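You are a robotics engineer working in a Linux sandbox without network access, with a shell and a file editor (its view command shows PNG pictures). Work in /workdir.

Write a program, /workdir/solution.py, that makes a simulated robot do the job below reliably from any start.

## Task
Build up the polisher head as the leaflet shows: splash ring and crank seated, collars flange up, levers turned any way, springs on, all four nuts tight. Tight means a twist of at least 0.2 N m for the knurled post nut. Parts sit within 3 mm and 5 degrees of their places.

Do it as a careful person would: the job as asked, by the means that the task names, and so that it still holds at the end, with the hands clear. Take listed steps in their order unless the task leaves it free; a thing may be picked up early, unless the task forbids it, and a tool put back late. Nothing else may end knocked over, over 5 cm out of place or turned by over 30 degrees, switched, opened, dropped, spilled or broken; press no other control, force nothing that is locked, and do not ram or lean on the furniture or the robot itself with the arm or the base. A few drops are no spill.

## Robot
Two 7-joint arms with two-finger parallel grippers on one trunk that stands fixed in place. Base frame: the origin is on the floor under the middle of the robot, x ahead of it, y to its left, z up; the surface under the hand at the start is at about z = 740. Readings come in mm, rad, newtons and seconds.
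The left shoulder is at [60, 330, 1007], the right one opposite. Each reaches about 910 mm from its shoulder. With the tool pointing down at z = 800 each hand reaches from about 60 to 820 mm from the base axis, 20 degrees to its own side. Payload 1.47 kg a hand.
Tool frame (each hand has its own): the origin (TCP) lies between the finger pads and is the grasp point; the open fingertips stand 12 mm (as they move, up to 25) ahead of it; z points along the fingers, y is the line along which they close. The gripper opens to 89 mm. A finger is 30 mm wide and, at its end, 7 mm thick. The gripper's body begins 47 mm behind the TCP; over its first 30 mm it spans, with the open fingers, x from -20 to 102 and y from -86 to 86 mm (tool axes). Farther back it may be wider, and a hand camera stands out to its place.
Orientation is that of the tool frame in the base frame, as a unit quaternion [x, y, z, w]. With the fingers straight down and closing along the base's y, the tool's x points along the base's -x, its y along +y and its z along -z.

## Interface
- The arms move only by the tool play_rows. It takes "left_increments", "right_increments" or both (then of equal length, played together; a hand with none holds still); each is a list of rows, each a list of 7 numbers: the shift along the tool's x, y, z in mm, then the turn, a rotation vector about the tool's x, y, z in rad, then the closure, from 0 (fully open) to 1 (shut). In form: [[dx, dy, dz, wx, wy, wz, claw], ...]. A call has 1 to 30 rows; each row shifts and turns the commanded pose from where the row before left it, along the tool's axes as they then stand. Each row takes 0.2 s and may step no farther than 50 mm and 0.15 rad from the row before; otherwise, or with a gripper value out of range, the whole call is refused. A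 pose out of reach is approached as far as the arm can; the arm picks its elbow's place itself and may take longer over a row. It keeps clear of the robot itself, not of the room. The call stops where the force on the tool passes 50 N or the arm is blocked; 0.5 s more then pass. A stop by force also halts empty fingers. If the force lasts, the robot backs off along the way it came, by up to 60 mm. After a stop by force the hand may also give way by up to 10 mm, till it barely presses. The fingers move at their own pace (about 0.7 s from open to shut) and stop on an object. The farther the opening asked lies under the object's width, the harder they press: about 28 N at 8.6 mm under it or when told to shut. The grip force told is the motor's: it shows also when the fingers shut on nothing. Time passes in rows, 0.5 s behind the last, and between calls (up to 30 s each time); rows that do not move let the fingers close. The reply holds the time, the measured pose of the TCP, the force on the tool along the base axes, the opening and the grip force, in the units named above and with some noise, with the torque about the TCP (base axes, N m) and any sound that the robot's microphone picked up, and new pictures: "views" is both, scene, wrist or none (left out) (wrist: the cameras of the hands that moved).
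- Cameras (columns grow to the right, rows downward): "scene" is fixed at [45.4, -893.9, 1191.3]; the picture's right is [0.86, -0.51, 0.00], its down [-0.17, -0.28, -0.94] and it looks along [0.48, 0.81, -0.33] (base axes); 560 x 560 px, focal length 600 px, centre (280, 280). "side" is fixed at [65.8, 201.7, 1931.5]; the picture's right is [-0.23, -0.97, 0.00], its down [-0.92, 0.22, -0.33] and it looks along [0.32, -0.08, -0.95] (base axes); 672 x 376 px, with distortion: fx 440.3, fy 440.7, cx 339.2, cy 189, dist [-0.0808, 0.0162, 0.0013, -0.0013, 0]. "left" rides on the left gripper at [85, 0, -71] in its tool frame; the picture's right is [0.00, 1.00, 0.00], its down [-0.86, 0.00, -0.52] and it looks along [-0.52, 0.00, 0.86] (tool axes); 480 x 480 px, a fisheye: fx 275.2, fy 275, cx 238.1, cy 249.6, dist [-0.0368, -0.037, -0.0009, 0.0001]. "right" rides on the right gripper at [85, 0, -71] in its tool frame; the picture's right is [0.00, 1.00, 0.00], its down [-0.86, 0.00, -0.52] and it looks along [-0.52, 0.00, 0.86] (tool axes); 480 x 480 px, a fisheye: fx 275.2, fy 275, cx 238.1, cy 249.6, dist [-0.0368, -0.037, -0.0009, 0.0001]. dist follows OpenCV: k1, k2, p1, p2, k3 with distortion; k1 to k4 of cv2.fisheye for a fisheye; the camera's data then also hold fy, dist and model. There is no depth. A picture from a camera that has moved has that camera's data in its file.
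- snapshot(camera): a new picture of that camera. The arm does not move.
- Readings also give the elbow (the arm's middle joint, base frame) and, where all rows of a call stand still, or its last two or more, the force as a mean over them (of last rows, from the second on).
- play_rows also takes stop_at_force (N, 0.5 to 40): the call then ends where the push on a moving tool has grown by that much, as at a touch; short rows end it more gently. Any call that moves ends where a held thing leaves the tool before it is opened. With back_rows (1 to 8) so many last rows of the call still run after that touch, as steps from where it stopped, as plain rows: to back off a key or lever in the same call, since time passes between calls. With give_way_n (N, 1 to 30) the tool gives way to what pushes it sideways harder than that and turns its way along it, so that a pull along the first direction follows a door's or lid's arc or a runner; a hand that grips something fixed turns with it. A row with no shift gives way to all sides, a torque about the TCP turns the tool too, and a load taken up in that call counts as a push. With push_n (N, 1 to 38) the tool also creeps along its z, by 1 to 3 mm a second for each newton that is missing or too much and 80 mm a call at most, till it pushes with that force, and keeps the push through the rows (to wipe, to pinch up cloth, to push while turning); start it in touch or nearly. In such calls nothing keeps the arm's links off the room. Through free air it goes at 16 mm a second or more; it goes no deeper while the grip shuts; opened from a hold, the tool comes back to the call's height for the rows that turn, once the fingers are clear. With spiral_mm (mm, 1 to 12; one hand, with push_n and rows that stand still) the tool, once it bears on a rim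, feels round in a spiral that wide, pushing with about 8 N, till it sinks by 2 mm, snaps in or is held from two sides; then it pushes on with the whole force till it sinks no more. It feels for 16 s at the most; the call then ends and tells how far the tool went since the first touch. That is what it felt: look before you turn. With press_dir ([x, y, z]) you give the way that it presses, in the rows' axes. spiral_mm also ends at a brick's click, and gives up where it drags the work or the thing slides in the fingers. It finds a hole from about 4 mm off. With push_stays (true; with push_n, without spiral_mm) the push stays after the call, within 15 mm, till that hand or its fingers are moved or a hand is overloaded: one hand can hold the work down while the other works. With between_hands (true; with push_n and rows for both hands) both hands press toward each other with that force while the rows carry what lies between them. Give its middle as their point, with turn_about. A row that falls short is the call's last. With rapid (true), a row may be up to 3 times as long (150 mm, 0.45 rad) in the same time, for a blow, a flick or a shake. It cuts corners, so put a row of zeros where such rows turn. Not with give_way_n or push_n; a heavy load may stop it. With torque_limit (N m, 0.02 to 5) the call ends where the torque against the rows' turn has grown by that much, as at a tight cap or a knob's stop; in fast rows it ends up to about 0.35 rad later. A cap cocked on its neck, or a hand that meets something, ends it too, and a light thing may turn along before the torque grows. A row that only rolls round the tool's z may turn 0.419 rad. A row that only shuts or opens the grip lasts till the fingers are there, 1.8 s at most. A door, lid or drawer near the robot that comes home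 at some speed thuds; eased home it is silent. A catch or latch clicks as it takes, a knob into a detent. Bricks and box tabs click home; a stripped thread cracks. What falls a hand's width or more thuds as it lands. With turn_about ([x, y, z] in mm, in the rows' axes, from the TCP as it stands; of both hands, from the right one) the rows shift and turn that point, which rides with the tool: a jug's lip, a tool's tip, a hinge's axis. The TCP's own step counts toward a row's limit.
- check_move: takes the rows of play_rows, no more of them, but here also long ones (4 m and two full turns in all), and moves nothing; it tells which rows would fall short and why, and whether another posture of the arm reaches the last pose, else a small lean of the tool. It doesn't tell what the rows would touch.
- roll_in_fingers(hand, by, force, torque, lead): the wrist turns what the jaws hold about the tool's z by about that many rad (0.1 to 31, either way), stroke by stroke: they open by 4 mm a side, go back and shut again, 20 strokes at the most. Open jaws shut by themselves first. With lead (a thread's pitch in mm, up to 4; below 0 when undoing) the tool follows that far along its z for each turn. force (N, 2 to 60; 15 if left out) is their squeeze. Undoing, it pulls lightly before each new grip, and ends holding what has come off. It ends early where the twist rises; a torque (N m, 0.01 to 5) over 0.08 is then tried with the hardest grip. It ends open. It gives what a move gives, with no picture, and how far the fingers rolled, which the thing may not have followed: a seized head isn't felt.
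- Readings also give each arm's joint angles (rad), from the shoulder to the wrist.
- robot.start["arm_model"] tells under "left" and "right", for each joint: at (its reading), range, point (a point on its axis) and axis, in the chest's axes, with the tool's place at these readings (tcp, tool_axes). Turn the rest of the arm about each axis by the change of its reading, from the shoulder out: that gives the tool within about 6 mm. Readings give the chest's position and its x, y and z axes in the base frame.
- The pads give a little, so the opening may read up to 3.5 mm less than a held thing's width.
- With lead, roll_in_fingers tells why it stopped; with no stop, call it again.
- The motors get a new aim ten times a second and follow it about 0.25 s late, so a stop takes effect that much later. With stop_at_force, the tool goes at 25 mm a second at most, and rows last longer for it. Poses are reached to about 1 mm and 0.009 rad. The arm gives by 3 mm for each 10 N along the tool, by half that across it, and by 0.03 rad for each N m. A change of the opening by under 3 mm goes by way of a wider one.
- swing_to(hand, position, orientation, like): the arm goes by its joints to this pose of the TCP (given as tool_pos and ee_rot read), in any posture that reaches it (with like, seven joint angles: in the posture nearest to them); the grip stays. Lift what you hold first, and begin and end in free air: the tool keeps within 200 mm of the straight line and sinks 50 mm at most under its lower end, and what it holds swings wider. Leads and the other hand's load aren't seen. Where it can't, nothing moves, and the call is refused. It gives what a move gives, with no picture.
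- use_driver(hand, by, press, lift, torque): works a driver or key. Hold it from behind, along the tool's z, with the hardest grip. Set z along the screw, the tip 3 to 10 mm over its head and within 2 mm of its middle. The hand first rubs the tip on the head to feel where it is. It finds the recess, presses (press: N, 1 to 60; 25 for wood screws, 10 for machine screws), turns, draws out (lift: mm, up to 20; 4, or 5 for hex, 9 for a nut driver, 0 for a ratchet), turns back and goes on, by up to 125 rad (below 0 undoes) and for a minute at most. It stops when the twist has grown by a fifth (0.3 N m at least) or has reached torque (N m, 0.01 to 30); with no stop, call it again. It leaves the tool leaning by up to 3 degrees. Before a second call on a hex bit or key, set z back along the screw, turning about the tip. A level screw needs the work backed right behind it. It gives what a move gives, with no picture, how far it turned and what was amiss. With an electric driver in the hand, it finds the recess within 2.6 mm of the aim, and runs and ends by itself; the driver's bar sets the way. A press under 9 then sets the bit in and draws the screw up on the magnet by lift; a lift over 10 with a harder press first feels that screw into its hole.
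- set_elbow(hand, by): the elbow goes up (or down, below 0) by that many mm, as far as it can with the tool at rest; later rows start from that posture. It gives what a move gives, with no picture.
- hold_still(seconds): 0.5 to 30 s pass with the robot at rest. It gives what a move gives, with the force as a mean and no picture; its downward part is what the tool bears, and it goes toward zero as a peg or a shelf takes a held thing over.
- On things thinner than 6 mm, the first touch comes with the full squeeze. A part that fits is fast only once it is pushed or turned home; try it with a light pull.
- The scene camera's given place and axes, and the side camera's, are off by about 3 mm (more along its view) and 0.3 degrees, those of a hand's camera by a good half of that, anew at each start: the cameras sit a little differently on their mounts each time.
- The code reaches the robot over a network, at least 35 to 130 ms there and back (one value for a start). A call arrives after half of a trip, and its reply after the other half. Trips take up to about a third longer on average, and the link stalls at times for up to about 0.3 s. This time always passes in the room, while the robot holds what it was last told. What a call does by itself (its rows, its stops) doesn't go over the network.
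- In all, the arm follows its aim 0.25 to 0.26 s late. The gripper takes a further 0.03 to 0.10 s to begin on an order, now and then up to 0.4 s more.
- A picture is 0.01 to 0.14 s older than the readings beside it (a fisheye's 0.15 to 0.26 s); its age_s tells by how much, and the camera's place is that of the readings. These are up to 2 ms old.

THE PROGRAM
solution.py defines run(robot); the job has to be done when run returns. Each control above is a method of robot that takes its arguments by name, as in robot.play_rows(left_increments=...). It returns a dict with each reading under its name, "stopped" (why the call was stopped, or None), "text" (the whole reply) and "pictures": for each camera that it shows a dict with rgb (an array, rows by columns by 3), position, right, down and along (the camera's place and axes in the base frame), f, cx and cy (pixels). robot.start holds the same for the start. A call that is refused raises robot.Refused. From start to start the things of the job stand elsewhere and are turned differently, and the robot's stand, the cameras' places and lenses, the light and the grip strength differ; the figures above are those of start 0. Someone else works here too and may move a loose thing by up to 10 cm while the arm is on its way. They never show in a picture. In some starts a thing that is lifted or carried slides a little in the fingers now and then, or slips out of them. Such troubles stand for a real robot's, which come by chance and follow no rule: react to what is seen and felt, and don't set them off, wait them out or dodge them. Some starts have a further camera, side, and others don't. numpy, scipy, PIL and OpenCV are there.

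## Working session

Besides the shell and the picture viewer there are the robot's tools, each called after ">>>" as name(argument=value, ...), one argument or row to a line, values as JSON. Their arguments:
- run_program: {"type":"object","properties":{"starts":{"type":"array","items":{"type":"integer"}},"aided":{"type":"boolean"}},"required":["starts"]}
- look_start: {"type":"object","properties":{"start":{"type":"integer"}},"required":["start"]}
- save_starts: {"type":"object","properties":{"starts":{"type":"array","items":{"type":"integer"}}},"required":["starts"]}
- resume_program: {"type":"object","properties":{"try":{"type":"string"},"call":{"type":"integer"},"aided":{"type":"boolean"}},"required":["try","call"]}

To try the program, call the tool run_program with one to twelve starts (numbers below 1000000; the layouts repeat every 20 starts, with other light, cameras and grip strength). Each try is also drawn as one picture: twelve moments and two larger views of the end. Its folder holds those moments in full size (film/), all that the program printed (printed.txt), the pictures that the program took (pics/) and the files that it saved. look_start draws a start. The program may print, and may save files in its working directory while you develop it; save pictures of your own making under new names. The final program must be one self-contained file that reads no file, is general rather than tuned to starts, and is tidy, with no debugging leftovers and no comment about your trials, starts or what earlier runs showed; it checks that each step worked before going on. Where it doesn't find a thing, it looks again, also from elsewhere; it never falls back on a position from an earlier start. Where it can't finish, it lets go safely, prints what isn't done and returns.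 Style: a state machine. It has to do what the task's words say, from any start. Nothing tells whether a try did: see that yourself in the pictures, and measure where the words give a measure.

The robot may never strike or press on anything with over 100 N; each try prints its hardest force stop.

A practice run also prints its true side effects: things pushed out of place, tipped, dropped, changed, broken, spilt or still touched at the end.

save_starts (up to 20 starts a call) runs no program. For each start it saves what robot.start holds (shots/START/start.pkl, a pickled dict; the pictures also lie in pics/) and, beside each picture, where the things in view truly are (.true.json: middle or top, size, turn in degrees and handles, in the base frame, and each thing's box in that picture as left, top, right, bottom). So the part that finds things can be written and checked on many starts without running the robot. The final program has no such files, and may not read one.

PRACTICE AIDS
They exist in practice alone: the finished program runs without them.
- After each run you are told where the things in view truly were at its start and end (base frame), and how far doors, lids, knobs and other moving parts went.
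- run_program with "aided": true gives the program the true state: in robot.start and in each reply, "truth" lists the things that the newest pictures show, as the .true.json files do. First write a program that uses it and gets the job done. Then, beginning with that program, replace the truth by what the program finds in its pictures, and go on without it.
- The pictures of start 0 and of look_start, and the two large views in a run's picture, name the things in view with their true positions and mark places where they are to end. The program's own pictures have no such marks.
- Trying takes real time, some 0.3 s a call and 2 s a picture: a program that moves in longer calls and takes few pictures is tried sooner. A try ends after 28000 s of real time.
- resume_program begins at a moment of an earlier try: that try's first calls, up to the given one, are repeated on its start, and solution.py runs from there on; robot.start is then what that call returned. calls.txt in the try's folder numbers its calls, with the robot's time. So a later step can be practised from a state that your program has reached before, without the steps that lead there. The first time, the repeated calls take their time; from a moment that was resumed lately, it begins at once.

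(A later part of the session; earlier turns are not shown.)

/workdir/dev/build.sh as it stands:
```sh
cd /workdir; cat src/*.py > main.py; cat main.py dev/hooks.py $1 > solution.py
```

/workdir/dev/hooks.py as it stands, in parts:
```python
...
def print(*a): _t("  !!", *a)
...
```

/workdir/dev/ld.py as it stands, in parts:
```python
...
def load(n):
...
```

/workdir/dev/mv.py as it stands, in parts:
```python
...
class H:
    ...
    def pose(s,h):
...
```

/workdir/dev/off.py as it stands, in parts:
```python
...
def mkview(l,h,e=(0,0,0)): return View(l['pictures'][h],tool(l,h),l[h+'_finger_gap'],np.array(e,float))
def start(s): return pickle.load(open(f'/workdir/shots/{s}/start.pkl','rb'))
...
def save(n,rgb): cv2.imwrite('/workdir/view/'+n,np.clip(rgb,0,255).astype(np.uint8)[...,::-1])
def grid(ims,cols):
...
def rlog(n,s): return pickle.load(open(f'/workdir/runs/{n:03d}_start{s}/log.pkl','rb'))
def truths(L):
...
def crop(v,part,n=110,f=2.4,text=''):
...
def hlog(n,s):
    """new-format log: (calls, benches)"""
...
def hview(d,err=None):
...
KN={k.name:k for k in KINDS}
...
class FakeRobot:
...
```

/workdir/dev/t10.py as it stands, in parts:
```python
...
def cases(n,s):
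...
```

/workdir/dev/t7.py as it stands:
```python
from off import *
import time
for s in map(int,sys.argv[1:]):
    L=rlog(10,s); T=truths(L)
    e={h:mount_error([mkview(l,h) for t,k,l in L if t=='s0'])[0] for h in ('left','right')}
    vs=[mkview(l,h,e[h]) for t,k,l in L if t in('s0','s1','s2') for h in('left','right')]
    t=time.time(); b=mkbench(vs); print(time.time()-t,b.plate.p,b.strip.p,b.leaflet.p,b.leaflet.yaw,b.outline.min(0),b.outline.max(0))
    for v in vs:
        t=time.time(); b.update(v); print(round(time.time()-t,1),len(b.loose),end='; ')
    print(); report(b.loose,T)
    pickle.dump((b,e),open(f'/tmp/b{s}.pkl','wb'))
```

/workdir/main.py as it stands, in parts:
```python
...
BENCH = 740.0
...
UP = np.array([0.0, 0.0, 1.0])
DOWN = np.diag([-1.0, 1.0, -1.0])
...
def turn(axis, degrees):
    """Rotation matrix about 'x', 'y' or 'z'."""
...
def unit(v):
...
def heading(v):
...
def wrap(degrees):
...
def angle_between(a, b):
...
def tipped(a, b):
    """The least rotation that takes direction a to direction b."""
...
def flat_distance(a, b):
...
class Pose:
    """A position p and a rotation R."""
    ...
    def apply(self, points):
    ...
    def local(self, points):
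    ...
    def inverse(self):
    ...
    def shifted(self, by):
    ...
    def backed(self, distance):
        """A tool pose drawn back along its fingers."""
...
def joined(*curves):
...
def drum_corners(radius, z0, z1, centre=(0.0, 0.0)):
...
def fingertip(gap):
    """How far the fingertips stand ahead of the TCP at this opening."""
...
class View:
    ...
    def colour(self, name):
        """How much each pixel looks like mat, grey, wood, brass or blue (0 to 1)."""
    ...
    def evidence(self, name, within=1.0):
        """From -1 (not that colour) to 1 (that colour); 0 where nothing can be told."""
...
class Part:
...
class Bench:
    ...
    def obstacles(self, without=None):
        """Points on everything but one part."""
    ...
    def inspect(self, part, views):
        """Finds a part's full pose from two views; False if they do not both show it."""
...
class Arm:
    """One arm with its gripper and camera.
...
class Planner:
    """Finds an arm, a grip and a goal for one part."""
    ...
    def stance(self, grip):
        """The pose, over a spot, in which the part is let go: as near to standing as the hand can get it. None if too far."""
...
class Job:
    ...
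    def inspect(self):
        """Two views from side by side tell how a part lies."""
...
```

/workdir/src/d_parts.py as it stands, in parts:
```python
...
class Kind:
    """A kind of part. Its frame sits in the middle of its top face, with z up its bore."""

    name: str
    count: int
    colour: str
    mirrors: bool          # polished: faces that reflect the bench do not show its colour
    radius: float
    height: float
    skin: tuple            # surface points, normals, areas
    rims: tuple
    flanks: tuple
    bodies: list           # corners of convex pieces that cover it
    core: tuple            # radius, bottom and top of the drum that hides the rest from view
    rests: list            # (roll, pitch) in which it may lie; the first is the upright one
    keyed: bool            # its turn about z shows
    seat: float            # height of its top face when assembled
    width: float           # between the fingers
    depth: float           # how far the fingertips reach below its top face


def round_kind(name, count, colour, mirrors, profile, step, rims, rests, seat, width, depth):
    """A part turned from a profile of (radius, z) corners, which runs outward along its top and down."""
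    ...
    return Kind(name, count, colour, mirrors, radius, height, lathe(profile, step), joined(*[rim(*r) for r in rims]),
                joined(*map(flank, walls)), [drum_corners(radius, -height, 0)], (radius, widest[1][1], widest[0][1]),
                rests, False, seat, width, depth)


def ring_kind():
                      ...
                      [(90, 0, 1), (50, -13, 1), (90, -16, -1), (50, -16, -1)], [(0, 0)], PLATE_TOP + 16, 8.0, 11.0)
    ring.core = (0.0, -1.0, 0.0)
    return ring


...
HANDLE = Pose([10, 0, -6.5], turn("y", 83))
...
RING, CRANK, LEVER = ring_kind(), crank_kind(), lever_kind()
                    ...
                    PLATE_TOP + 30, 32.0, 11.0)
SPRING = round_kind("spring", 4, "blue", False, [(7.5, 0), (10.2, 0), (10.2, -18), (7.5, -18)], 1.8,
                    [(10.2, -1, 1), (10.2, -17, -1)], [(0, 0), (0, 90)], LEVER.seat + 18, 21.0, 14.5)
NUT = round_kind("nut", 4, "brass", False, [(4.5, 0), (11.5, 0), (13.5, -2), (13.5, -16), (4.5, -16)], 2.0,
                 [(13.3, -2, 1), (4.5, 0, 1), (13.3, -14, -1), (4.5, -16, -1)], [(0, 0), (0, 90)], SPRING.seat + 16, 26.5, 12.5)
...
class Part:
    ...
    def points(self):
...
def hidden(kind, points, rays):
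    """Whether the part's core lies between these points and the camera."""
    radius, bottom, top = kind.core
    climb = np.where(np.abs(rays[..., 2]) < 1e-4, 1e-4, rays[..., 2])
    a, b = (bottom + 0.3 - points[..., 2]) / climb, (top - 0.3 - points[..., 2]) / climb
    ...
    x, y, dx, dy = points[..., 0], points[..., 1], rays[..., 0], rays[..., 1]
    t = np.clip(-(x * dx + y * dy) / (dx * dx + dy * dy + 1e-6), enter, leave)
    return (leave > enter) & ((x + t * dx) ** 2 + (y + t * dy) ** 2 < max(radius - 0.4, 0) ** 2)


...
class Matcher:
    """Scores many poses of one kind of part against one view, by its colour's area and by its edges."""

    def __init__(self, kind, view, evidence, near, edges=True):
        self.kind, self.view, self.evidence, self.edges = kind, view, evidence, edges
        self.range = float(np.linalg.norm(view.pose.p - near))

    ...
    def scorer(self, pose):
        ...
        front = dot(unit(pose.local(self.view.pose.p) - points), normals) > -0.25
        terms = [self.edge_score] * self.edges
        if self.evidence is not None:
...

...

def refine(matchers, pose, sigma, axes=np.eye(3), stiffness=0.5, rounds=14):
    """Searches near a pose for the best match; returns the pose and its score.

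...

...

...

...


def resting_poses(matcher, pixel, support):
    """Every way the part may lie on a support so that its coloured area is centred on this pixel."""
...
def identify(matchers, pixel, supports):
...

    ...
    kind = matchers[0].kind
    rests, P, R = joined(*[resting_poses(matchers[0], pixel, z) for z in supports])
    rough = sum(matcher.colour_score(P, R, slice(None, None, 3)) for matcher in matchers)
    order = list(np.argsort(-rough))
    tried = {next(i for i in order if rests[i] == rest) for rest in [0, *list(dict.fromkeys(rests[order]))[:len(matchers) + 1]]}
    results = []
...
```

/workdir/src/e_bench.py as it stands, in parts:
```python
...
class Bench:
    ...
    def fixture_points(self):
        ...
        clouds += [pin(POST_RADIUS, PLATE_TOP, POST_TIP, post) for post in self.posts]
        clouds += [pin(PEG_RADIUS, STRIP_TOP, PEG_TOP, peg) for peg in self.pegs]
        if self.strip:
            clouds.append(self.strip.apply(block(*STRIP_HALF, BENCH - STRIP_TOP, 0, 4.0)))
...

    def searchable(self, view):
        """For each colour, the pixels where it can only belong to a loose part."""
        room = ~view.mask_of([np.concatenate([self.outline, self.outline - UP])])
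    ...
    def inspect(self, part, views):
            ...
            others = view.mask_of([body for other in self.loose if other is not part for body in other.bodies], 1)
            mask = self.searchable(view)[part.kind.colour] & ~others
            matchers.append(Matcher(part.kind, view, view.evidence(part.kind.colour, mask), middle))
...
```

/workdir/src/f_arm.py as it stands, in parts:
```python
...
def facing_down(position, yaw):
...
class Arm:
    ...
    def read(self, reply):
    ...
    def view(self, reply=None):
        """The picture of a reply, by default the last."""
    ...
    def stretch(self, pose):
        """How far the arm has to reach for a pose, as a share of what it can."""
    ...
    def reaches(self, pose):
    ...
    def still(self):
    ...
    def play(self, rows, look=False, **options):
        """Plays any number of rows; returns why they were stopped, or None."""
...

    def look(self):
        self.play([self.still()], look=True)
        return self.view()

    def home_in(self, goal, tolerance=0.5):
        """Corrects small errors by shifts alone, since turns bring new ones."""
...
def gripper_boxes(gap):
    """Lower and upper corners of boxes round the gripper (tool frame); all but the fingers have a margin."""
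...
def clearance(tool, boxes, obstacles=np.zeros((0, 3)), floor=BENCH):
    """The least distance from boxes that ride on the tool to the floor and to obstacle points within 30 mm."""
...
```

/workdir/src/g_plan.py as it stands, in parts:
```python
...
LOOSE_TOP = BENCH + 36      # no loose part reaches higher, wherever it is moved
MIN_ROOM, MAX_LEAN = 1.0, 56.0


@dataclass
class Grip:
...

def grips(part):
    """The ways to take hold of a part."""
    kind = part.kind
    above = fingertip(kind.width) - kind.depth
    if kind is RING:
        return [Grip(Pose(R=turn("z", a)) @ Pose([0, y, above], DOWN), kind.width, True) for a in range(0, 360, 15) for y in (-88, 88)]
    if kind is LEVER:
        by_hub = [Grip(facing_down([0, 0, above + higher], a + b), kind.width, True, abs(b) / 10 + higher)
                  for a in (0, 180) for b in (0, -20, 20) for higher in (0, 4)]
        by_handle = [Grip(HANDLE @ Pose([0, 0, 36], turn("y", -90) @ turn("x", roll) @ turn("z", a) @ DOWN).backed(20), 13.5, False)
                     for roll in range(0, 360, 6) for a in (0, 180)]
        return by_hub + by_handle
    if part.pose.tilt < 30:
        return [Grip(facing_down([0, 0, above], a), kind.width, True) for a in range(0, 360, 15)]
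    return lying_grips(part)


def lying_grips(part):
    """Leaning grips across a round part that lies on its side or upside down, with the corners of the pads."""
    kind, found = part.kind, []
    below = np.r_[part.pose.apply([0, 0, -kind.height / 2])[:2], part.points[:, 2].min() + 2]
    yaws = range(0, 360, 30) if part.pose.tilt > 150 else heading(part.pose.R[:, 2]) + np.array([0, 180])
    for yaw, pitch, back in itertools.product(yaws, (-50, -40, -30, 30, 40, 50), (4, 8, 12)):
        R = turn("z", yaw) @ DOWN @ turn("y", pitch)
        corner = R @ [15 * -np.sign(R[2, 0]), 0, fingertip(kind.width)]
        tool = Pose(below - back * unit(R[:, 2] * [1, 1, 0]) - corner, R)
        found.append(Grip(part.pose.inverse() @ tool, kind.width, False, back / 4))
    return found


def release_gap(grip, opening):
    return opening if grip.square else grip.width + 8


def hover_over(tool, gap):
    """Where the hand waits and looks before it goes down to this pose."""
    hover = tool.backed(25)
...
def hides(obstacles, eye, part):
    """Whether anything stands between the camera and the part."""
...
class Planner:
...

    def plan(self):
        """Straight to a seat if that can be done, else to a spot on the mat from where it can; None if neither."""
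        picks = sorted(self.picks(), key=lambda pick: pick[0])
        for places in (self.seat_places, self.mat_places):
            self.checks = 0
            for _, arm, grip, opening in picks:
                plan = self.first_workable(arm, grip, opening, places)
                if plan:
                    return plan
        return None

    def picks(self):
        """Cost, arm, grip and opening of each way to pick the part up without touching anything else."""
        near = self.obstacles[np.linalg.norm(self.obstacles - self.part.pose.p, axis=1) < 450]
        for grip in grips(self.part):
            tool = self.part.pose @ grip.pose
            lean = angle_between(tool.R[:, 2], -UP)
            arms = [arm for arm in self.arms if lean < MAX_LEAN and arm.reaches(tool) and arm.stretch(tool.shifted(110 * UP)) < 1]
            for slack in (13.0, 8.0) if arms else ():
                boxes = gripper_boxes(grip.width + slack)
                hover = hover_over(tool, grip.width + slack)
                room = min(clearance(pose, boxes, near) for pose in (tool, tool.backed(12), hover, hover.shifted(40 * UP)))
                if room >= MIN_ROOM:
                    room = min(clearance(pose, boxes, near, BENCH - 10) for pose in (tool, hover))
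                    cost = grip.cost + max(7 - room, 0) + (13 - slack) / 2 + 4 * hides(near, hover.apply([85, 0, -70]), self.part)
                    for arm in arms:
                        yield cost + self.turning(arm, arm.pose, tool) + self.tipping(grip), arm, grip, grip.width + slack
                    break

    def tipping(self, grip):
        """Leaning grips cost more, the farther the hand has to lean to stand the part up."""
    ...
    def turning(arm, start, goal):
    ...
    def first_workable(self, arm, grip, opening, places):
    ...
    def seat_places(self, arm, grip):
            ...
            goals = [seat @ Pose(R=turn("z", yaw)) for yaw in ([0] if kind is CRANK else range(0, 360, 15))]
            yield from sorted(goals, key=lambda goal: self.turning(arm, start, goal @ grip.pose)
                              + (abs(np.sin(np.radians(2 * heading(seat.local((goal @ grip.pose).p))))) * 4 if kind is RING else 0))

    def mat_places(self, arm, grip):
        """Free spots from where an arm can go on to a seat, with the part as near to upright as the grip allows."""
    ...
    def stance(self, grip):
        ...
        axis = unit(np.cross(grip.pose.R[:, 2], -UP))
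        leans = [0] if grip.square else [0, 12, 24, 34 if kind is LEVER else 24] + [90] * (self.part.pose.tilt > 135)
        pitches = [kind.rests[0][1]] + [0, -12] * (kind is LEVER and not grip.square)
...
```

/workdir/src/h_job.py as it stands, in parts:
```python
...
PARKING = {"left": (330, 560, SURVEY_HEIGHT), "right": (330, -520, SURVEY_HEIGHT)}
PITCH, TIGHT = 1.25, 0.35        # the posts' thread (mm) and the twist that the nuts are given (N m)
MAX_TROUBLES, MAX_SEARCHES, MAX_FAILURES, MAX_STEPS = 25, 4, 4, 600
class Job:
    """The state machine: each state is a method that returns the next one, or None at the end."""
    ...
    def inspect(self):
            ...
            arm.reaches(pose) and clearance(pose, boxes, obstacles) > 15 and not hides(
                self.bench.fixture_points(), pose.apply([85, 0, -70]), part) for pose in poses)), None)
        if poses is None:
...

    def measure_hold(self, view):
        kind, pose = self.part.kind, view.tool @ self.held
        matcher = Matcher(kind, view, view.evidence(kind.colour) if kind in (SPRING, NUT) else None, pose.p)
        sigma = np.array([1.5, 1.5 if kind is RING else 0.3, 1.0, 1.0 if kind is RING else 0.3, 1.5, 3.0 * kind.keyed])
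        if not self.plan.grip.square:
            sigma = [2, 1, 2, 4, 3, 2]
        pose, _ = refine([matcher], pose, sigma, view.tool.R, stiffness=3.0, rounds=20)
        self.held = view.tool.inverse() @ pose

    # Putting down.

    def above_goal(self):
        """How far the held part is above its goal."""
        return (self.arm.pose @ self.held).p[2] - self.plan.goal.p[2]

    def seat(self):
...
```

View /workdir/view/a.png

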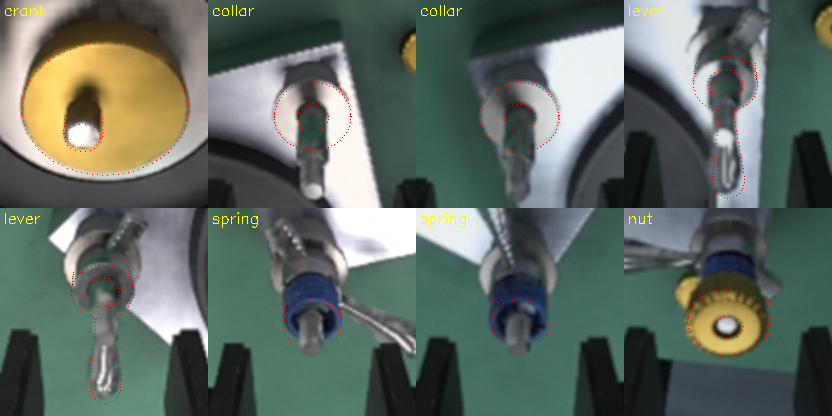

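```bash
cd /workdir && cat > dev/ed.py <<'E'
def sub(f,a,b,n=1):
    p='/workdir/src/'+f; s=open(p).read(); assert s.count(a)>=1,(f,a); assert n==0 or s.count(a)==n,(f,a,s.count(a)); open(p,'w').write(s.replace(a,b))
def between(f,a,b,new):
    p='/workdir/src/'+f; s=open(p).read(); i=s.index(a); j=s.index(b,i+1) if b else len(s); open(p,'w').write(s[:i]+new+s[j:])
E
cd dev && python - <<'E'
from ed import *
D='d_parts.py'
sub(D,"# radius, bottom and top of the drum that hides the rest from view","# bore, radius, bottom and top of the tube that hides the rest from view")
sub(D,"[drum_corners(radius, -height, 0)], (radius, widest[1][1], widest[0][1]),\n                rests,","[drum_corners(radius, -height, 0)],\n                (profile[0][0], radius, widest[1][1], widest[0][1]), rests,")
sub(D,"ring.core = (0.0, -1.0, 0.0)","ring.core = (0.0, 0.0, -1.0, 0.0)")
sub(D,"    radius, bottom, top = kind.core\n","    bore, radius, bottom, top = kind.core\n")
sub(D,"""    t = np.clip(-(x * dx + y * dy) / (dx * dx + dy * dy + 1e-6), enter, leave)
    return (leave > enter) & ((x + t * dx) ** 2 + (y + t * dy) ** 2 < max(radius - 0.4, 0) ** 2)
""","""    nearest = np.clip(-(x * dx + y * dy) / (dx * dx + dy * dy + 1e-6), enter, leave)
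    inmost, outmost = ((x + t * dx) ** 2 + (y + t * dy) ** 2 for t in (nearest, leave))
    return (leave > enter) & (inmost < max(radius - 0.4, 0) ** 2) & (outmost > (bore + 0.4) ** 2)
""")
sub(D,"[(7.5, 0), (10.2, 0), (10.2, -18), (7.5, -18)], 1.8","[(7.5, 0), (10.2, 0), (10.2, -18), (7.5, -18), (7.5, 0)], 1.9")
sub(D,"(13.5, -16), (4.5, -16)], 2.0,","(13.5, -16), (4.5, -16), (4.5, 0)], 2.1,")
sub(D,"near, edges=True):\n        self.kind, self.view, self.evidence, self.edges = kind, view, evidence, edges","near):\n        self.kind, self.view, self.evidence = kind, view, evidence")
sub(D,"terms = [self.edge_score] * self.edges","terms = [self.edge_score]")
G='g_plan.py'
between(G,"def grips(part):","def release_gap",'''def grips(part):
    """The ways to take hold of a part."""
    kind = part.kind
    above = fingertip(kind.width) - kind.depth
    if kind is RING:
        return [Grip(Pose(R=turn("z", a)) @ Pose([0, y, above], DOWN), kind.width, True) for a in range(0, 360, 15) for y in (-88, 88)]
    if kind is LEVER:
        return handle_grips() + [Grip(facing_down([0, 0, above + higher], a + b), kind.width, True, abs(b) / 10 + higher)
                                 for a in (0, 180) for b in (0, -20, 20) for higher in (0, 4)]
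    # The crank's turn is seen best when its pin lies in line with the camera.
    square = [Grip(facing_down([0, 0, above], a), kind.width, True, 6 * kind.keyed * abs(np.sin(np.radians(a))))
              for a in range(0, 360, 15) if part.pose.tilt < 30]
    return square + corner_grips(part)


def handle_grips():
    """Grips on the bulb of a lever's handle, from all round."""
    bulb = HANDLE @ Pose([0, 0, 39], turn("y", -90))
    return [Grip((bulb @ Pose(R=turn("x", roll) @ turn("z", a) @ DOWN @ turn("y", pitch))).backed(19), 13.5, False, abs(pitch) / 5)
            for roll in range(0, 360, 8) for a in (0, 180) for pitch in (0, -25, 25, -50, 50)]


def corner_grips(part):
    """Leaning grips, with the corners of the pads, across a round part that has fallen over or stands close to something."""
    kind, found = part.kind, []
    below = np.r_[part.pose.apply([0, 0, -kind.height / 2])[:2], part.points[:, 2].min() + 2]
    yaws = heading(part.pose.R[:, 2]) + np.array([0, 180]) if 30 < part.pose.tilt < 150 else range(0, 360, 20)
    for yaw, pitch, back in itertools.product(yaws, (-50, -40, -25, 25, 40, 50), (3, 8)):
        R = turn("z", yaw) @ DOWN @ turn("y", pitch)
        corner = R @ [15 * -np.sign(R[2, 0]), 0, fingertip(kind.width)]
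        tool = Pose(below - back * unit(R[:, 2] * [1, 1, 0]) - corner, R)
        found.append(Grip(part.pose.inverse() @ tool, kind.width, False, back / 4))
    return found


''')
between(G,"    def plan(self):","    def tipping(self",'''    def plan(self):
        """Straight to a seat if that can be done, else to a spot on the mat from where it can; None if neither."""
        options = grips(self.part)
        square = self.picks(grip for grip in options if grip.square)
        plan = self.search(square, self.seat_places) or self.search(square, self.mat_places)
        return plan or self.search(self.picks(grip for grip in options if not grip.square), self.mat_places)

    def search(self, picks, places):
        self.checks = 0
        return next(filter(None, (self.first_workable(*pick, places) for pick in picks)), None)

    def picks(self, options):
        """Arm, grip and opening of each way to pick the part up without touching anything else, best first."""
        near, found = self.obstacles[np.linalg.norm(self.obstacles - self.part.pose.p, axis=1) < 400], []
        for grip in options:
            tool = self.part.pose @ grip.pose
            if angle_between(tool.R[:, 2], -UP) > MAX_LEAN:
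                continue
            arms = [arm for arm in self.arms if arm.reaches(tool) and arm.stretch(tool.shifted(110 * UP)) < 1]
            for slack in (13.0, 7.0) if arms else ():
                boxes, hover = gripper_boxes(grip.width + slack), hover_over(tool, grip.width + slack)
                if all(clearance(pose, boxes, near) >= MIN_ROOM for pose in (tool, tool.backed(12), hover, hover.shifted(40 * UP))):
                    room = min(clearance(pose, boxes, near, BENCH - 10) for pose in (tool, hover))
                    cost = grip.cost + max(7 - room, 0) + (13 - slack) / 2 + 4 * hides(near, hover.apply(CAMERA), self.part)
                    found += [(cost + self.turning(arm, arm.pose, tool) + self.tipping(grip), arm, grip, grip.width + slack) for arm in arms]
                    break
        return [pick[1:] for pick in sorted(found, key=lambda pick: pick[0])]

''')
between(G,"            yield from sorted(goals, key=lambda goal: self.turning(arm, start, goal @ grip.pose)\n","    def mat_places",'''            yield from sorted(goals, key=lambda goal: self.turning(arm, start, goal @ grip.pose) + self.awkwardness(goal, grip))

    def awkwardness(self, goal, grip):
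        """The ring is best held halfway between two posts; a lever's handle is least in the way over the plate."""
        if self.part.kind is RING:
            return 4 * abs(np.sin(np.radians(2 * heading(self.bench.plate.local((goal @ grip.pose).p)))))
        if self.part.kind is LEVER:
            return max(abs(wrap(goal.yaw - heading(self.bench.plate.p - goal.p))) - 45, 0) / 8
        return 0.0

''')
sub(G,"leans = [0] if grip.square else [0, 12, 24, 34 if kind is LEVER else 24] + [90] * (self.part.pose.tilt > 135)","leans = [0] if grip.square else [0, 12, 24, 34, 60, 90]")
sub(G,"MIN_ROOM, MAX_LEAN = 1.0, 56.0\n","MIN_ROOM, MAX_LEAN = 1.0, 56.0\nCAMERA = (85.0, 0.0, -71.0)      # in the tool's frame\n")
sub('f_arm.py','''    def look(self):
        self.play([self.still()], look=True)
        return self.view()

''','')
sub('f_arm.py',"def home_in(self, goal, tolerance=0.5):","def home_in(self, goal, tolerance=0.6):")
H='h_job.py'
sub(H,"pose.apply([85, 0, -70])","pose.apply(CAMERA)")
sub(H,"PITCH, TIGHT = 1.25, 0.35 ","PITCH, TIGHT = 1.25, 0.32 ")
between(H,"    def measure_hold(self","    # Putting down.",'''    def measure_hold(self, view):
        """Corrects the part's pose in the fingers if the picture shows that it has slid."""
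        kind, expected = self.part.kind, view.tool @ self.held
        matcher = part_matcher(kind, view, expected)
        near, near_score = refine([matcher], expected, [1, 1, 1, 0, 0, 4 * kind.keyed], view.tool.R, stiffness=3.0)
        sigma = [3, 0.5, 3, 1.5, 5, 4 * kind.keyed] if self.plan.grip.square else [3, 1, 3, 6, 10, 3]
        fits = [refine([matcher], expected.shifted(-sag * UP), sigma, view.tool.R, stiffness=1.0, rounds=18) for sag in (0, 4)]
        slid, slid_score = max(fits, key=lambda fit: fit[1])
        if slid_score > 1.15 * near_score + 10 or self.seatings:
            expected = slid
        elif kind is CRANK:
            expected = Pose(expected.p, near.R)
        self.held = view.tool.inverse() @ expected

''')
sub(D,"def refine(matchers,",'''def part_matcher(kind, view, pose):
    """A matcher for a part in the fingers or on the head, where grey and polished things show no telling colour."""
    return Matcher(kind, view, view.evidence(kind.colour) if kind in (SPRING, NUT) else None, pose.p)


def refine(matchers,''')
E
cd ..; sh dev/build.sh; cd dev; cat > t11.py <<'E'
from t10 import *
for a in sys.argv[1:]:
    n,s=map(int,a.split(':'));C,B=hlog(n,s);o1=[]
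    for k,d,g,c,P,T in cases(n,s):
        h0=Pose(*g[3]['held']);v=hview(c);pose=v.tool@h0
        m=part_matcher(k,v,pose)
        q0,s0=refine([m],pose,[1,1,1,0,0,4*k.keyed],v.tool.R,stiffness=3.)
        q,sc=max([refine([m],pose.shifted(-z*UP),[3,.5,3,1.5,5,4*k.keyed],v.tool.R,stiffness=1.,rounds=18) for z in(0,4)],key=lambda f:f[1])
        o1.append('%s %.0f/%.0f d%.1f/%.1f a%.0f'%(k.name[-6:],s0,sc,np.linalg.norm(q0.p-pose.p),np.linalg.norm(q.p-pose.p),angle_between(q.R[:,2],pose.R[:,2])))
    print(' | '.join(o1))
E
python t11.py 13:0 13:4; python t7.py 10 13 18 | grep -v 'tilt 0 (.err.*tilt.*, 0,' | cut -c1-150; python t8.py 10 13 18 | grep -v 'True True 3[49].[05]\|True True 45' | sed 's/  */ /g' | cut -c1-170
```

```text
h ring 1109/1388 d3.2/2.8 a2 | crank 540/556 d1.9/2.2 a0 | collar 253/258 d0.6/2.8 a2 | collar 336/338 d0.6/1.0 a0 | collar 362/363 d0.5/0.5 a1 | collar 401/403 d0.6/1.8 a1 | lever 191/196 d0.3/6.3 a3 | lever 236/271 d2.2/6.0 a2 | lever 191/196 d0.5/0.3 a1 | lever 176/193 d0.5/6.2 a6 | spring 278/324 d1.0/13.5 a5 | spring 290/343 d1.7/14.2 a3 | spring 312/365 d1.3/7.9 a7
h ring 992/1130 d3.2/3.0 a2 | h ring 1097/1281 d3.0/2.8 a2 | crank 519/532 d1.4/2.6 a1 | collar 358/361 d0.4/0.6 a1 | collar 329/333 d0.7/1.3 a1 | collar 373/379 d0.6/5.2 a4 | collar 246/248 d0.2/3.5 a2 | lever 185/195 d0.3/5.4 a3 | lever 278/283 d0.4/0.4 a1 | lever 246/288 d1.8/3.2 a4 | lever 163/168 d0.5/1.3 a2 | lever 207/225 d0.3/3.2 a3 | spring 209/249 d1.4/15.5 a2 | spring 241/286 d1.6/14.4 a13 | spring 263/308 d2.2/14.5 a7 | spring 259/311 d1.8/10.2 a19 | nut 572/623 d1.2/10.9 a5
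1.6767654418945312 [421.66 -30.54 786.  ] [ 477.78 -319.78  752.  ] [ 636. -128.  740.] 0.0 [ 196. -652.  740.] [892. 592. 740.]
0.5 4; 1.6 18; 0.2 18; 0.3 18; 0.1 18; 0.2 18; 
lever   [ 257.8  -487.37  750.44] r329 tilt 13 ('err', array([-0.2 , -1.37, -0.56]), 'tilt', 13, 'dyaw 0.4', ' lever')
lever   [ 417.85 -276.99  757.38] r359 tilt 30 ('err', array([ 7.85, -0.99,  3.38]), 'tilt', 90, 'dyaw -7.3', ' lever')
lever   [ 498.49 -193.58  750.44] r340 tilt 13 ('err', array([-1.51, -3.58, -9.56]), 'tilt', 55, 'dyaw -6.9', ' lever')
lever   [ 566.85 -456.47  750.44] r403 tilt 13 ('err', array([ 0.85, -0.47, -0.56]), 'tilt', 13, 'dyaw 0.9', ' lever')
nut     [ 297.02 -294.93  748.  ] r354 tilt 0 -
nut     [ 534.57 -372.81  748.  ] r387 tilt 0 -
1.6464323997497559 [421.71 119.42 786.  ] [ 476.17 -169.99  752.  ] [640. 204. 740.] 3.0000000000000004 [ 196. -504.  740.] [892. 748. 740.]
0.7 6; 1.3 18; 0.1 18; 0.1 18; 0.1 18; 0.2 18; 
lever   [ 249.48 -127.28  750.44] r329 tilt 13 ('err', array([-0.52, -0.28, -0.56]), 'tilt', 13, 'dyaw 0.0', ' lever')
lever   [ 282.74 -268.31  750.44] r350 tilt 13 ('err', array([-0.26, -1.31, -0.56]), 'tilt', 13, 'dyaw 0.7', ' lever')
lever   [ 465.33 -257.09  762.44] r339 tilt 13 ('err', array([ 0.33, -1.09, -0.56]), 'tilt', 13, 'dyaw -1.5', ' lever')
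lever   [ 521.5  -126.47  750.44] r343 tilt 13 ('err', array([ 0.5 ,  0.53, -3.56]), 'tilt', 26, 'dyaw 1.5', ' lever')
nut     [ 352.56 -373.34  748.  ] r330 tilt 0 -
nut     [ 453.58 -330.34  748.  ] r365 tilt 0 -
1.6586506366729736 [421.56  19.76 786.  ] [ 475.81 -270.83  752.  ] [624. -96. 740.] 0.0 [ 196. -604.  740.] [892. 648. 740.]
0.9 6; 1.3 18; 0.2 18; 0.2 18; 0.1 18; 0.2 18; 
lever   [249.05  36.   750.44] r368 tilt 13 ('err', array([ 2.05, -0.  , -0.56]), 'tilt', 13, 'dyaw -0.6', ' lever')
lever   [ 374.24 -256.79  750.44] r355 tilt 13 ('err', array([ 0.24, -0.79, -0.56]), 'tilt', 13, 'dyaw -0.2', ' lever')
lever   [ 492.97 -235.25  753.22] r350 tilt 90 ('err', array([ -1.03,  -3.25, -10.78]), 'tilt', 3, 'dyaw 158.4', ' lever')
lever   [ 492.   -306.07  750.44] r359 tilt 13 ('err', array([ -1.  ,  -5.07, -13.56]), 'tilt', 3, 'dyaw -3.7', ' lever')
nut     [ 309.79 -297.78  748.  ] r349 tilt 0 -
nut     [ 415.6  -344.92  748.  ] r348 tilt 0 -
True lever [ 257.77 -487.05 750.44] r240 tilt 13 ('err', array([-0.23, -1.05, -0.56]), 'tilt', 13, 'dyaw 0.9', ' lever')
True lever [ 566.79 -456.46 750.44] r242 tilt 13 ('err', array([ 0.79, -0.46, -0.56]), 'tilt', 13, 'dyaw -0.1', ' lever')
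True lever [ 410.92 -275.73 754.77] r239 tilt 89 ('err', array([0.92, 0.27, 0.77]), 'tilt', 90, 'dyaw 1.8', ' lever')
True lever [ 500.03 -189.38 759.4 ] r243 tilt 53 ('err', array([ 0.03, 0.62, -0.6 ]), 'tilt', 55, 'dyaw 1.9', ' lever')
splash ring [495.21 216.91 756. ] 0 left True True 21.0 lean 0 sw 52 -> [421.66 -30.54 802. ] tilt 0 lean 0 sw 51 0.1s
crank [302.37 300.86 755. ] 0 right True True 69.0 lean 0 sw 72 -> [421.66 -30.54 807. ] tilt 0 lean 0 sw 40 0.1s
lever [ 254.8 -471.79 759.92] 13 right True True 37.0 lean 13 sw 54 -> [ 515.75 -124.45 835. ] tilt 0 lean 0 sw 204 0.1s
lever [ 415.67 -258.32 752.32] 89 left False False 26.5 lean 9 sw 111 -> [327.04 190.44 761.74] tilt 34 lean 46 sw 109 0.4s
lever [ 515.85 -180.38 759.69] 53.3124991472557 NO PLAN
lever [ 551.84 -452.19 759.92] 13 right True True 37.0 lean 13 sw 193 -> [ 515.75 -124.45 835. ] tilt 0 lean 0 sw 114 0.1s
spring [ 513.91 -301.38 758. ] 0 right False False 34.0 lean 25 sw 184 -> [ 358.92 -367.24 758. ] tilt 0 lean 25 sw 193 0.7s
True lever [ 282.92 -267.45 750.44] r238 tilt 13 ('err', array([-0.08, -0.45, -0.56]), 'tilt', 13, 'dyaw 0.4', ' lever')
True lever [ 466.01 -256.83 762.44] r226 tilt 13 ('err', array([ 1.01, -0.83, -0.56]), 'tilt', 13, 'dyaw -1.0', ' lever')
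True lever [ 249.56 -126.49 750.44] r239 tilt 13 ('err', array([-0.44, 0.51, -0.56]), 'tilt', 13, 'dyaw 0.5', ' lever')
True lever [ 521.04 -126.51 753.31] r239 tilt 26 ('err', array([ 0.04, 0.49, -0.69]), 'tilt', 26, 'dyaw 0.8', ' lever')
splash ring [503.19 362.87 756. ] 0 left True True 21.0 lean 0 sw 48 -> [421.71 119.42 802. ] tilt 0 lean 0 sw 128 0.2s
crank [360.92 564.36 755. ] 0 left True True 69.0 lean 0 sw 110 -> [421.71 119.42 807. ] tilt 0 lean 0 sw 210 0.1s
lever [ 247.58 -141.91 759.92] 13 left True True 37.0 lean 13 sw 140 -> [515.72 213.4 835. ] tilt 0 lean 0 sw 194 0.1s
lever [ 285.49 -252.11 759.92] 13 right True True 37.0 lean 13 sw 129 -> [515.69 25.4 835. ] tilt 0 lean 0 sw 218 0.1s
lever [ 450.75 -259.83 771.92] 13 right True True 37.0 lean 13 sw 190 -> [515.69 25.4 835. ] tilt 0 lean 0 sw 128 0.1s
lever [ 522.35 -142.39 762.13] 26 right True True 37.0 lean 26 sw 128 -> [515.69 25.4 835. ] tilt 0 lean 0 sw 128 0.1s
True lever [ 494.6 -301.98 763.75] r237 tilt 4 ('err', array([ 1.6 , -0.98, -0.25]), 'tilt', 3, 'dyaw -0.8', ' lever')
True lever [ 374.67 -255.76 750.44] r241 tilt 13 ('err', array([ 0.67, 0.24, -0.56]), 'tilt', 13, 'dyaw 0.5', ' lever')
True lever [ 505.62 -237.23 759. ] r236 tilt 29 ('err', array([11.62, -5.23, -5. ]), 'tilt', 3, 'dyaw -178.6', ' lever')
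True lever [247.81 35.51 750.44] r241 tilt 13 ('err', array([ 0.81, -0.49, -0.56]), 'tilt', 13, 'dyaw 0.9', ' lever')
splash ring [558.17 310.08 756. ] 0 left True True 21.0 lean 0 sw 53 -> [421.56 19.76 802. ] tilt 0 lean 0 sw 48 0.1s
crank [618.82 470.62 755. ] 0 left True True 69.0 lean 0 sw 101 -> [421.56 19.76 807. ] tilt 0 lean 0 sw 221 0.1s
lever [245.39 20.15 759.92] 13 left True True 37.0 lean 13 sw 109 -> [515.75 113.57 835. ] tilt 0 lean 0 sw 185 0.1s
lever [ 380.15 -270.31 759.92] 13 right True True 37.0 lean 13 sw 92 -> [515.75 113.57 835. ] tilt 0 lean 0 sw 44 0.1s
lever [ 523.01 -237.54 764.39] 29 right False False 26.5 lean 11 sw 190 -> [ 388.47 -464.59 758. ] tilt 0 lean 25 sw 200 0.4s
lever [ 478.09 -305.08 770.77] 4 right True True 37.0 lean 4 sw 182 -> [515.75 113.57 835. ] tilt 0 lean 0 sw 314 0.1s
```

```bash
cd /workdir/dev; cat > t12.py <<'E'
from t10 import *
ims=[]
L=[x for x in cases(13,4) if x[0] in(SPRING,NUT)]
for k,d,g,c,P,T in (L[0],L[-1]):
    h0=Pose(*g[3]['held']);v=hview(c);pose=v.tool@h0;m=part_matcher(k,v,pose)
    q,sc=refine([m],pose,[3,.5,3,1.5,5,0],v.tool.R,stiffness=1.,rounds=18);print((v.tool.inverse()@q).p-h0.p)
    ims+=[crop(v,Part(k,pose),90,3.4,'expected'),crop(v,Part(k,q),90,3.4,'fit')]
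for s,i in((10,3),(18,2)):
    b,e=pickle.load(open(f'/tmp/b{s}.pkl','rb'))
    for p in b.loose: p.kind=KN[p.kind.name]
    L=rlog(10,s);T=truths(L);c=sorted([t['centre'] for t in T if 'lever' in t['name']],key=lambda c:c[1])[i]
    p=min(b.loose,key=lambda p:flat_distance(p.points.mean(0),c));vs=[mkview(l,h,e[h]) for t,h,l in L if t.startswith(f'lever{i}')]
    b.inspect(p,vs);ims+=[crop(v,p,153,2) for v in vs]
save('a.png',grid(ims,4))
E
python t12.py
```

```text
[-11.95   0.47  12.15]
[-7.52 -0.83  7.7 ]
```

View /workdir/view/a.png

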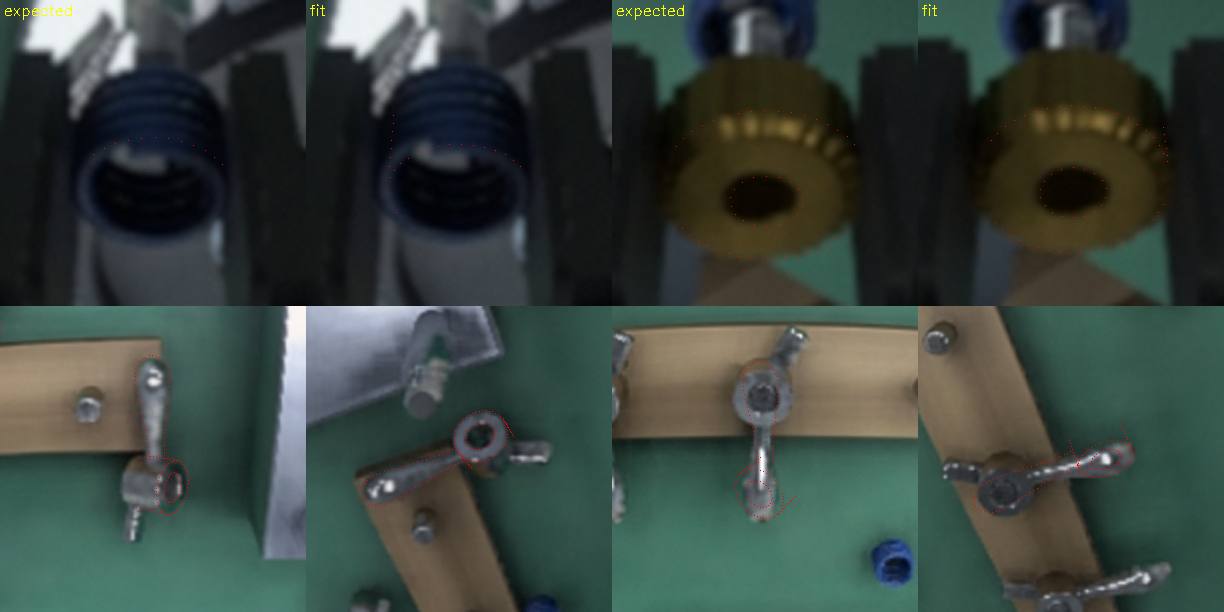

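```bash
cd /workdir/dev; python - <<'E'
from ed import *
H='h_job.py';D='d_parts.py';B='e_bench.py'
between(H,"    def measure_hold(self","    # Putting down.",'''    def measure_hold(self, view):
        """Corrects the part's pose in the fingers if the picture shows that it has slid down or tipped."""
        kind, expected = self.part.kind, view.tool @ self.held
        matcher = part_matcher(kind, view, expected)
        near, near_score = refine([matcher], expected, [1, 1, 1, 0, 0, 4 * kind.keyed], view.tool.R, stiffness=3.0)
        sigma = [0, 1.5 if kind is RING else 0.4, 3, 1.5, 5, 4 * kind.keyed] if self.plan.grip.square else [1, 1, 3, 6, 10, 3]
        fits = [refine([matcher], expected.shifted(-sag * UP), sigma, view.tool.R, stiffness=2.0, rounds=18) for sag in (0, 5)]
        slid, slid_score = max(fits, key=lambda fit: fit[1])
        if slid_score > 1.12 * near_score + 10 or self.seatings:
            expected = slid
        elif kind is CRANK:
            expected = Pose(expected.p, near.R)
        self.held = view.tool.inverse() @ expected

''')
sub(D,"""    rests, P, R = joined(*[resting_poses(matchers[0], pixel, z) for z in supports])
""","""    rests, P, R = joined(*[resting_poses(matchers[0], pixel, z) for z in supports])
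    if len(matchers) > 1:
        rests, P, R = joined(*[(rests, P + [x, y, 0], R) for x, y in itertools.product((-6, 0, 6), repeat=2)])
""")
sub(B,"    def searchable(self, view):\n        \"\"\"For each colour, the pixels where it can only belong to a loose part.\"\"\"","    def searchable(self, view, pegs=True):\n        \"\"\"For each colour, the pixels where it can only belong to a loose part.\"\"\"")
sub(B,"PEG_TOP, peg) for peg in self.pegs]\n        return {","PEG_TOP, peg) for peg in self.pegs if pegs]\n        return {")
sub(B,"self.searchable(view)[part.kind.colour] & ~others","self.searchable(view, pegs=False)[part.kind.colour] & ~others")
E
sh build.sh; cat > t11.py <<'E'
from t10 import *
class J: pass
for a in sys.argv[1:]:
    n,s=map(int,a.split(':'));C,B=hlog(n,s);o1=[]
    for k,d,g,c,P,T in cases(n,s):
        h0=Pose(*g[3]['held']);v=hview(c);o=[]
        for dz,ry in((0,0),(4,0),(0,10)):
            j=J();j.part=Part(k,P);h=Pose(h0.p-[0,0,dz],turn('y',ry)@h0.R);j.held=h;j.seatings=0;j.plan=J();j.plan.grip=J();j.plan.grip.square=True
            Job.measure_hold(j,v);o.append('%.1f,%.0f'%((j.held.p-h0.p)[2],angle_between(j.held.R[:,2],h0.R[:,2])))
        o1.append(k.name[-6:]+' '+' '.join(o))
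    print(' | '.join(o1))
E
python t11.py 13:0 13:4; python t8.py 18 | head -4| sed 's/  */ /g' | cut -c1-170; cat > t13.py <<'E'
from off import *
b,e=pickle.load(open('/tmp/b10.pkl','rb'))
for p in b.loose: p.kind=KN[p.kind.name]
L=rlog(10,10);p=min(b.loose,key=lambda p:flat_distance(p.points.mean(0),(500,-190)))
b.inspect(p,[mkview(l,h,e[h]) for t,h,l in L if t.startswith('lever3')])
r=FakeRobot(start(10)); arms=[Arm(r,'right'),Arm(r,'left')];pl=Planner(b,arms,p)
print(p.pose.apply(HANDLE.apply([0,0,39])),b.pegs)
pk=pl.picks(grips(p));print(len(pk))
for a,g,o in pk[:8]: print(a.name,o,(p.pose@g.pose).R[:,2],g.pose.R[:,2],pl.stance(g))
best=[]
for g in grips(p):
    t=p.pose@g.pose
    if angle_between(t.R[:,2],-UP)<56: best.append((clearance(t,gripper_boxes(g.width+7),pl.obstacles),t.R[:,2],t.R[:,0],g.square))
for x in sorted(best,key=lambda x:-x[0])[:5]: print(x)
E
python t13.py
```

```text
h ring 2.7,2 2.7,2 2.7,2 | crank 0.0,0 1.1,1 1.0,1 | collar 0.0,0 -4.0,0 -0.8,1 | collar 0.0,0 -4.0,0 -0.7,1 | collar 0.0,0 -4.0,0 0.7,0 | collar -0.0,0 -4.0,0 -0.4,1 | lever -0.0,0 -4.0,0 -0.3,1 | lever 0.0,0 -1.6,6 -1.6,6 | lever 0.0,0 -4.0,0 -0.2,1 | lever 0.0,0 -4.0,0 -0.6,1 | spring -0.0,0 -4.0,0 -0.0,10 | spring 0.0,0 2.9,1 0.0,10 | spring 0.0,0 -4.0,0 0.0,10
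h ring -0.0,0 2.3,2 2.3,2 | h ring 0.0,0 1.7,2 1.7,2 | crank 0.0,0 -4.0,0 -0.4,1 | collar 0.0,0 -4.0,0 0.6,1 | collar 0.0,0 -4.0,0 -0.7,0 | collar 0.0,0 -4.0,0 -0.4,0 | collar 0.0,0 -4.0,0 0.1,0 | lever 0.0,0 -4.0,0 -0.4,1 | lever 0.0,0 -4.0,0 0.0,1 | lever 0.0,0 0.1,6 0.0,10 | lever 0.0,0 0.8,2 -0.3,2 | lever 0.0,0 0.7,2 0.7,2 | spring 0.0,0 4.3,18 0.0,10 | spring 0.0,0 -4.0,0 0.0,10 | spring 0.0,0 -4.0,0 0.0,10 | spring 0.0,0 -4.0,0 0.0,10 | nut 0.0,0 -4.0,0 0.0,10
True lever [ 494.61 -301.99 763.76] r237 tilt 4 ('err', array([ 1.61, -0.99, -0.24]), 'tilt', 3, 'dyaw -0.8', ' lever')
True lever [ 374.67 -255.76 750.44] r241 tilt 13 ('err', array([ 0.67, 0.24, -0.56]), 'tilt', 13, 'dyaw 0.5', ' lever')
True lever [ 494.72 -232.83 763.87] r236 tilt 3 ('err', array([ 0.72, -0.83, -0.13]), 'tilt', 3, 'dyaw -0.1', ' lever')
True lever [247.81 35.51 750.44] r241 tilt 13 ('err', array([ 0.81, -0.49, -0.56]), 'tilt', 13, 'dyaw 0.9', ' lever')
[ 467.95 -189.31  760.87] [array([ 478.27, -424.78]), array([ 477.94, -354.78]), array([ 477.62, -284.78]), array([ 477.3 , -214.78])]
0
(0.4803663411177147, array([ 0.32, -0.07, -0.95]), array([-0.95, -0.1 , -0.31]), False)
(0.4803663411177135, array([ 0.32, -0.07, -0.95]), array([0.95, 0.1 , 0.31]), False)
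(0.0, array([-0.13,  0.67, -0.73]), array([ 0.99,  0.06, -0.12]), False)
(0.0, array([ 0.31,  0.63, -0.72]), array([ 0.95, -0.23,  0.2 ]), False)
(0.0, array([-0.13,  0.67, -0.73]), array([-0.99, -0.06,  0.12]), False)
```

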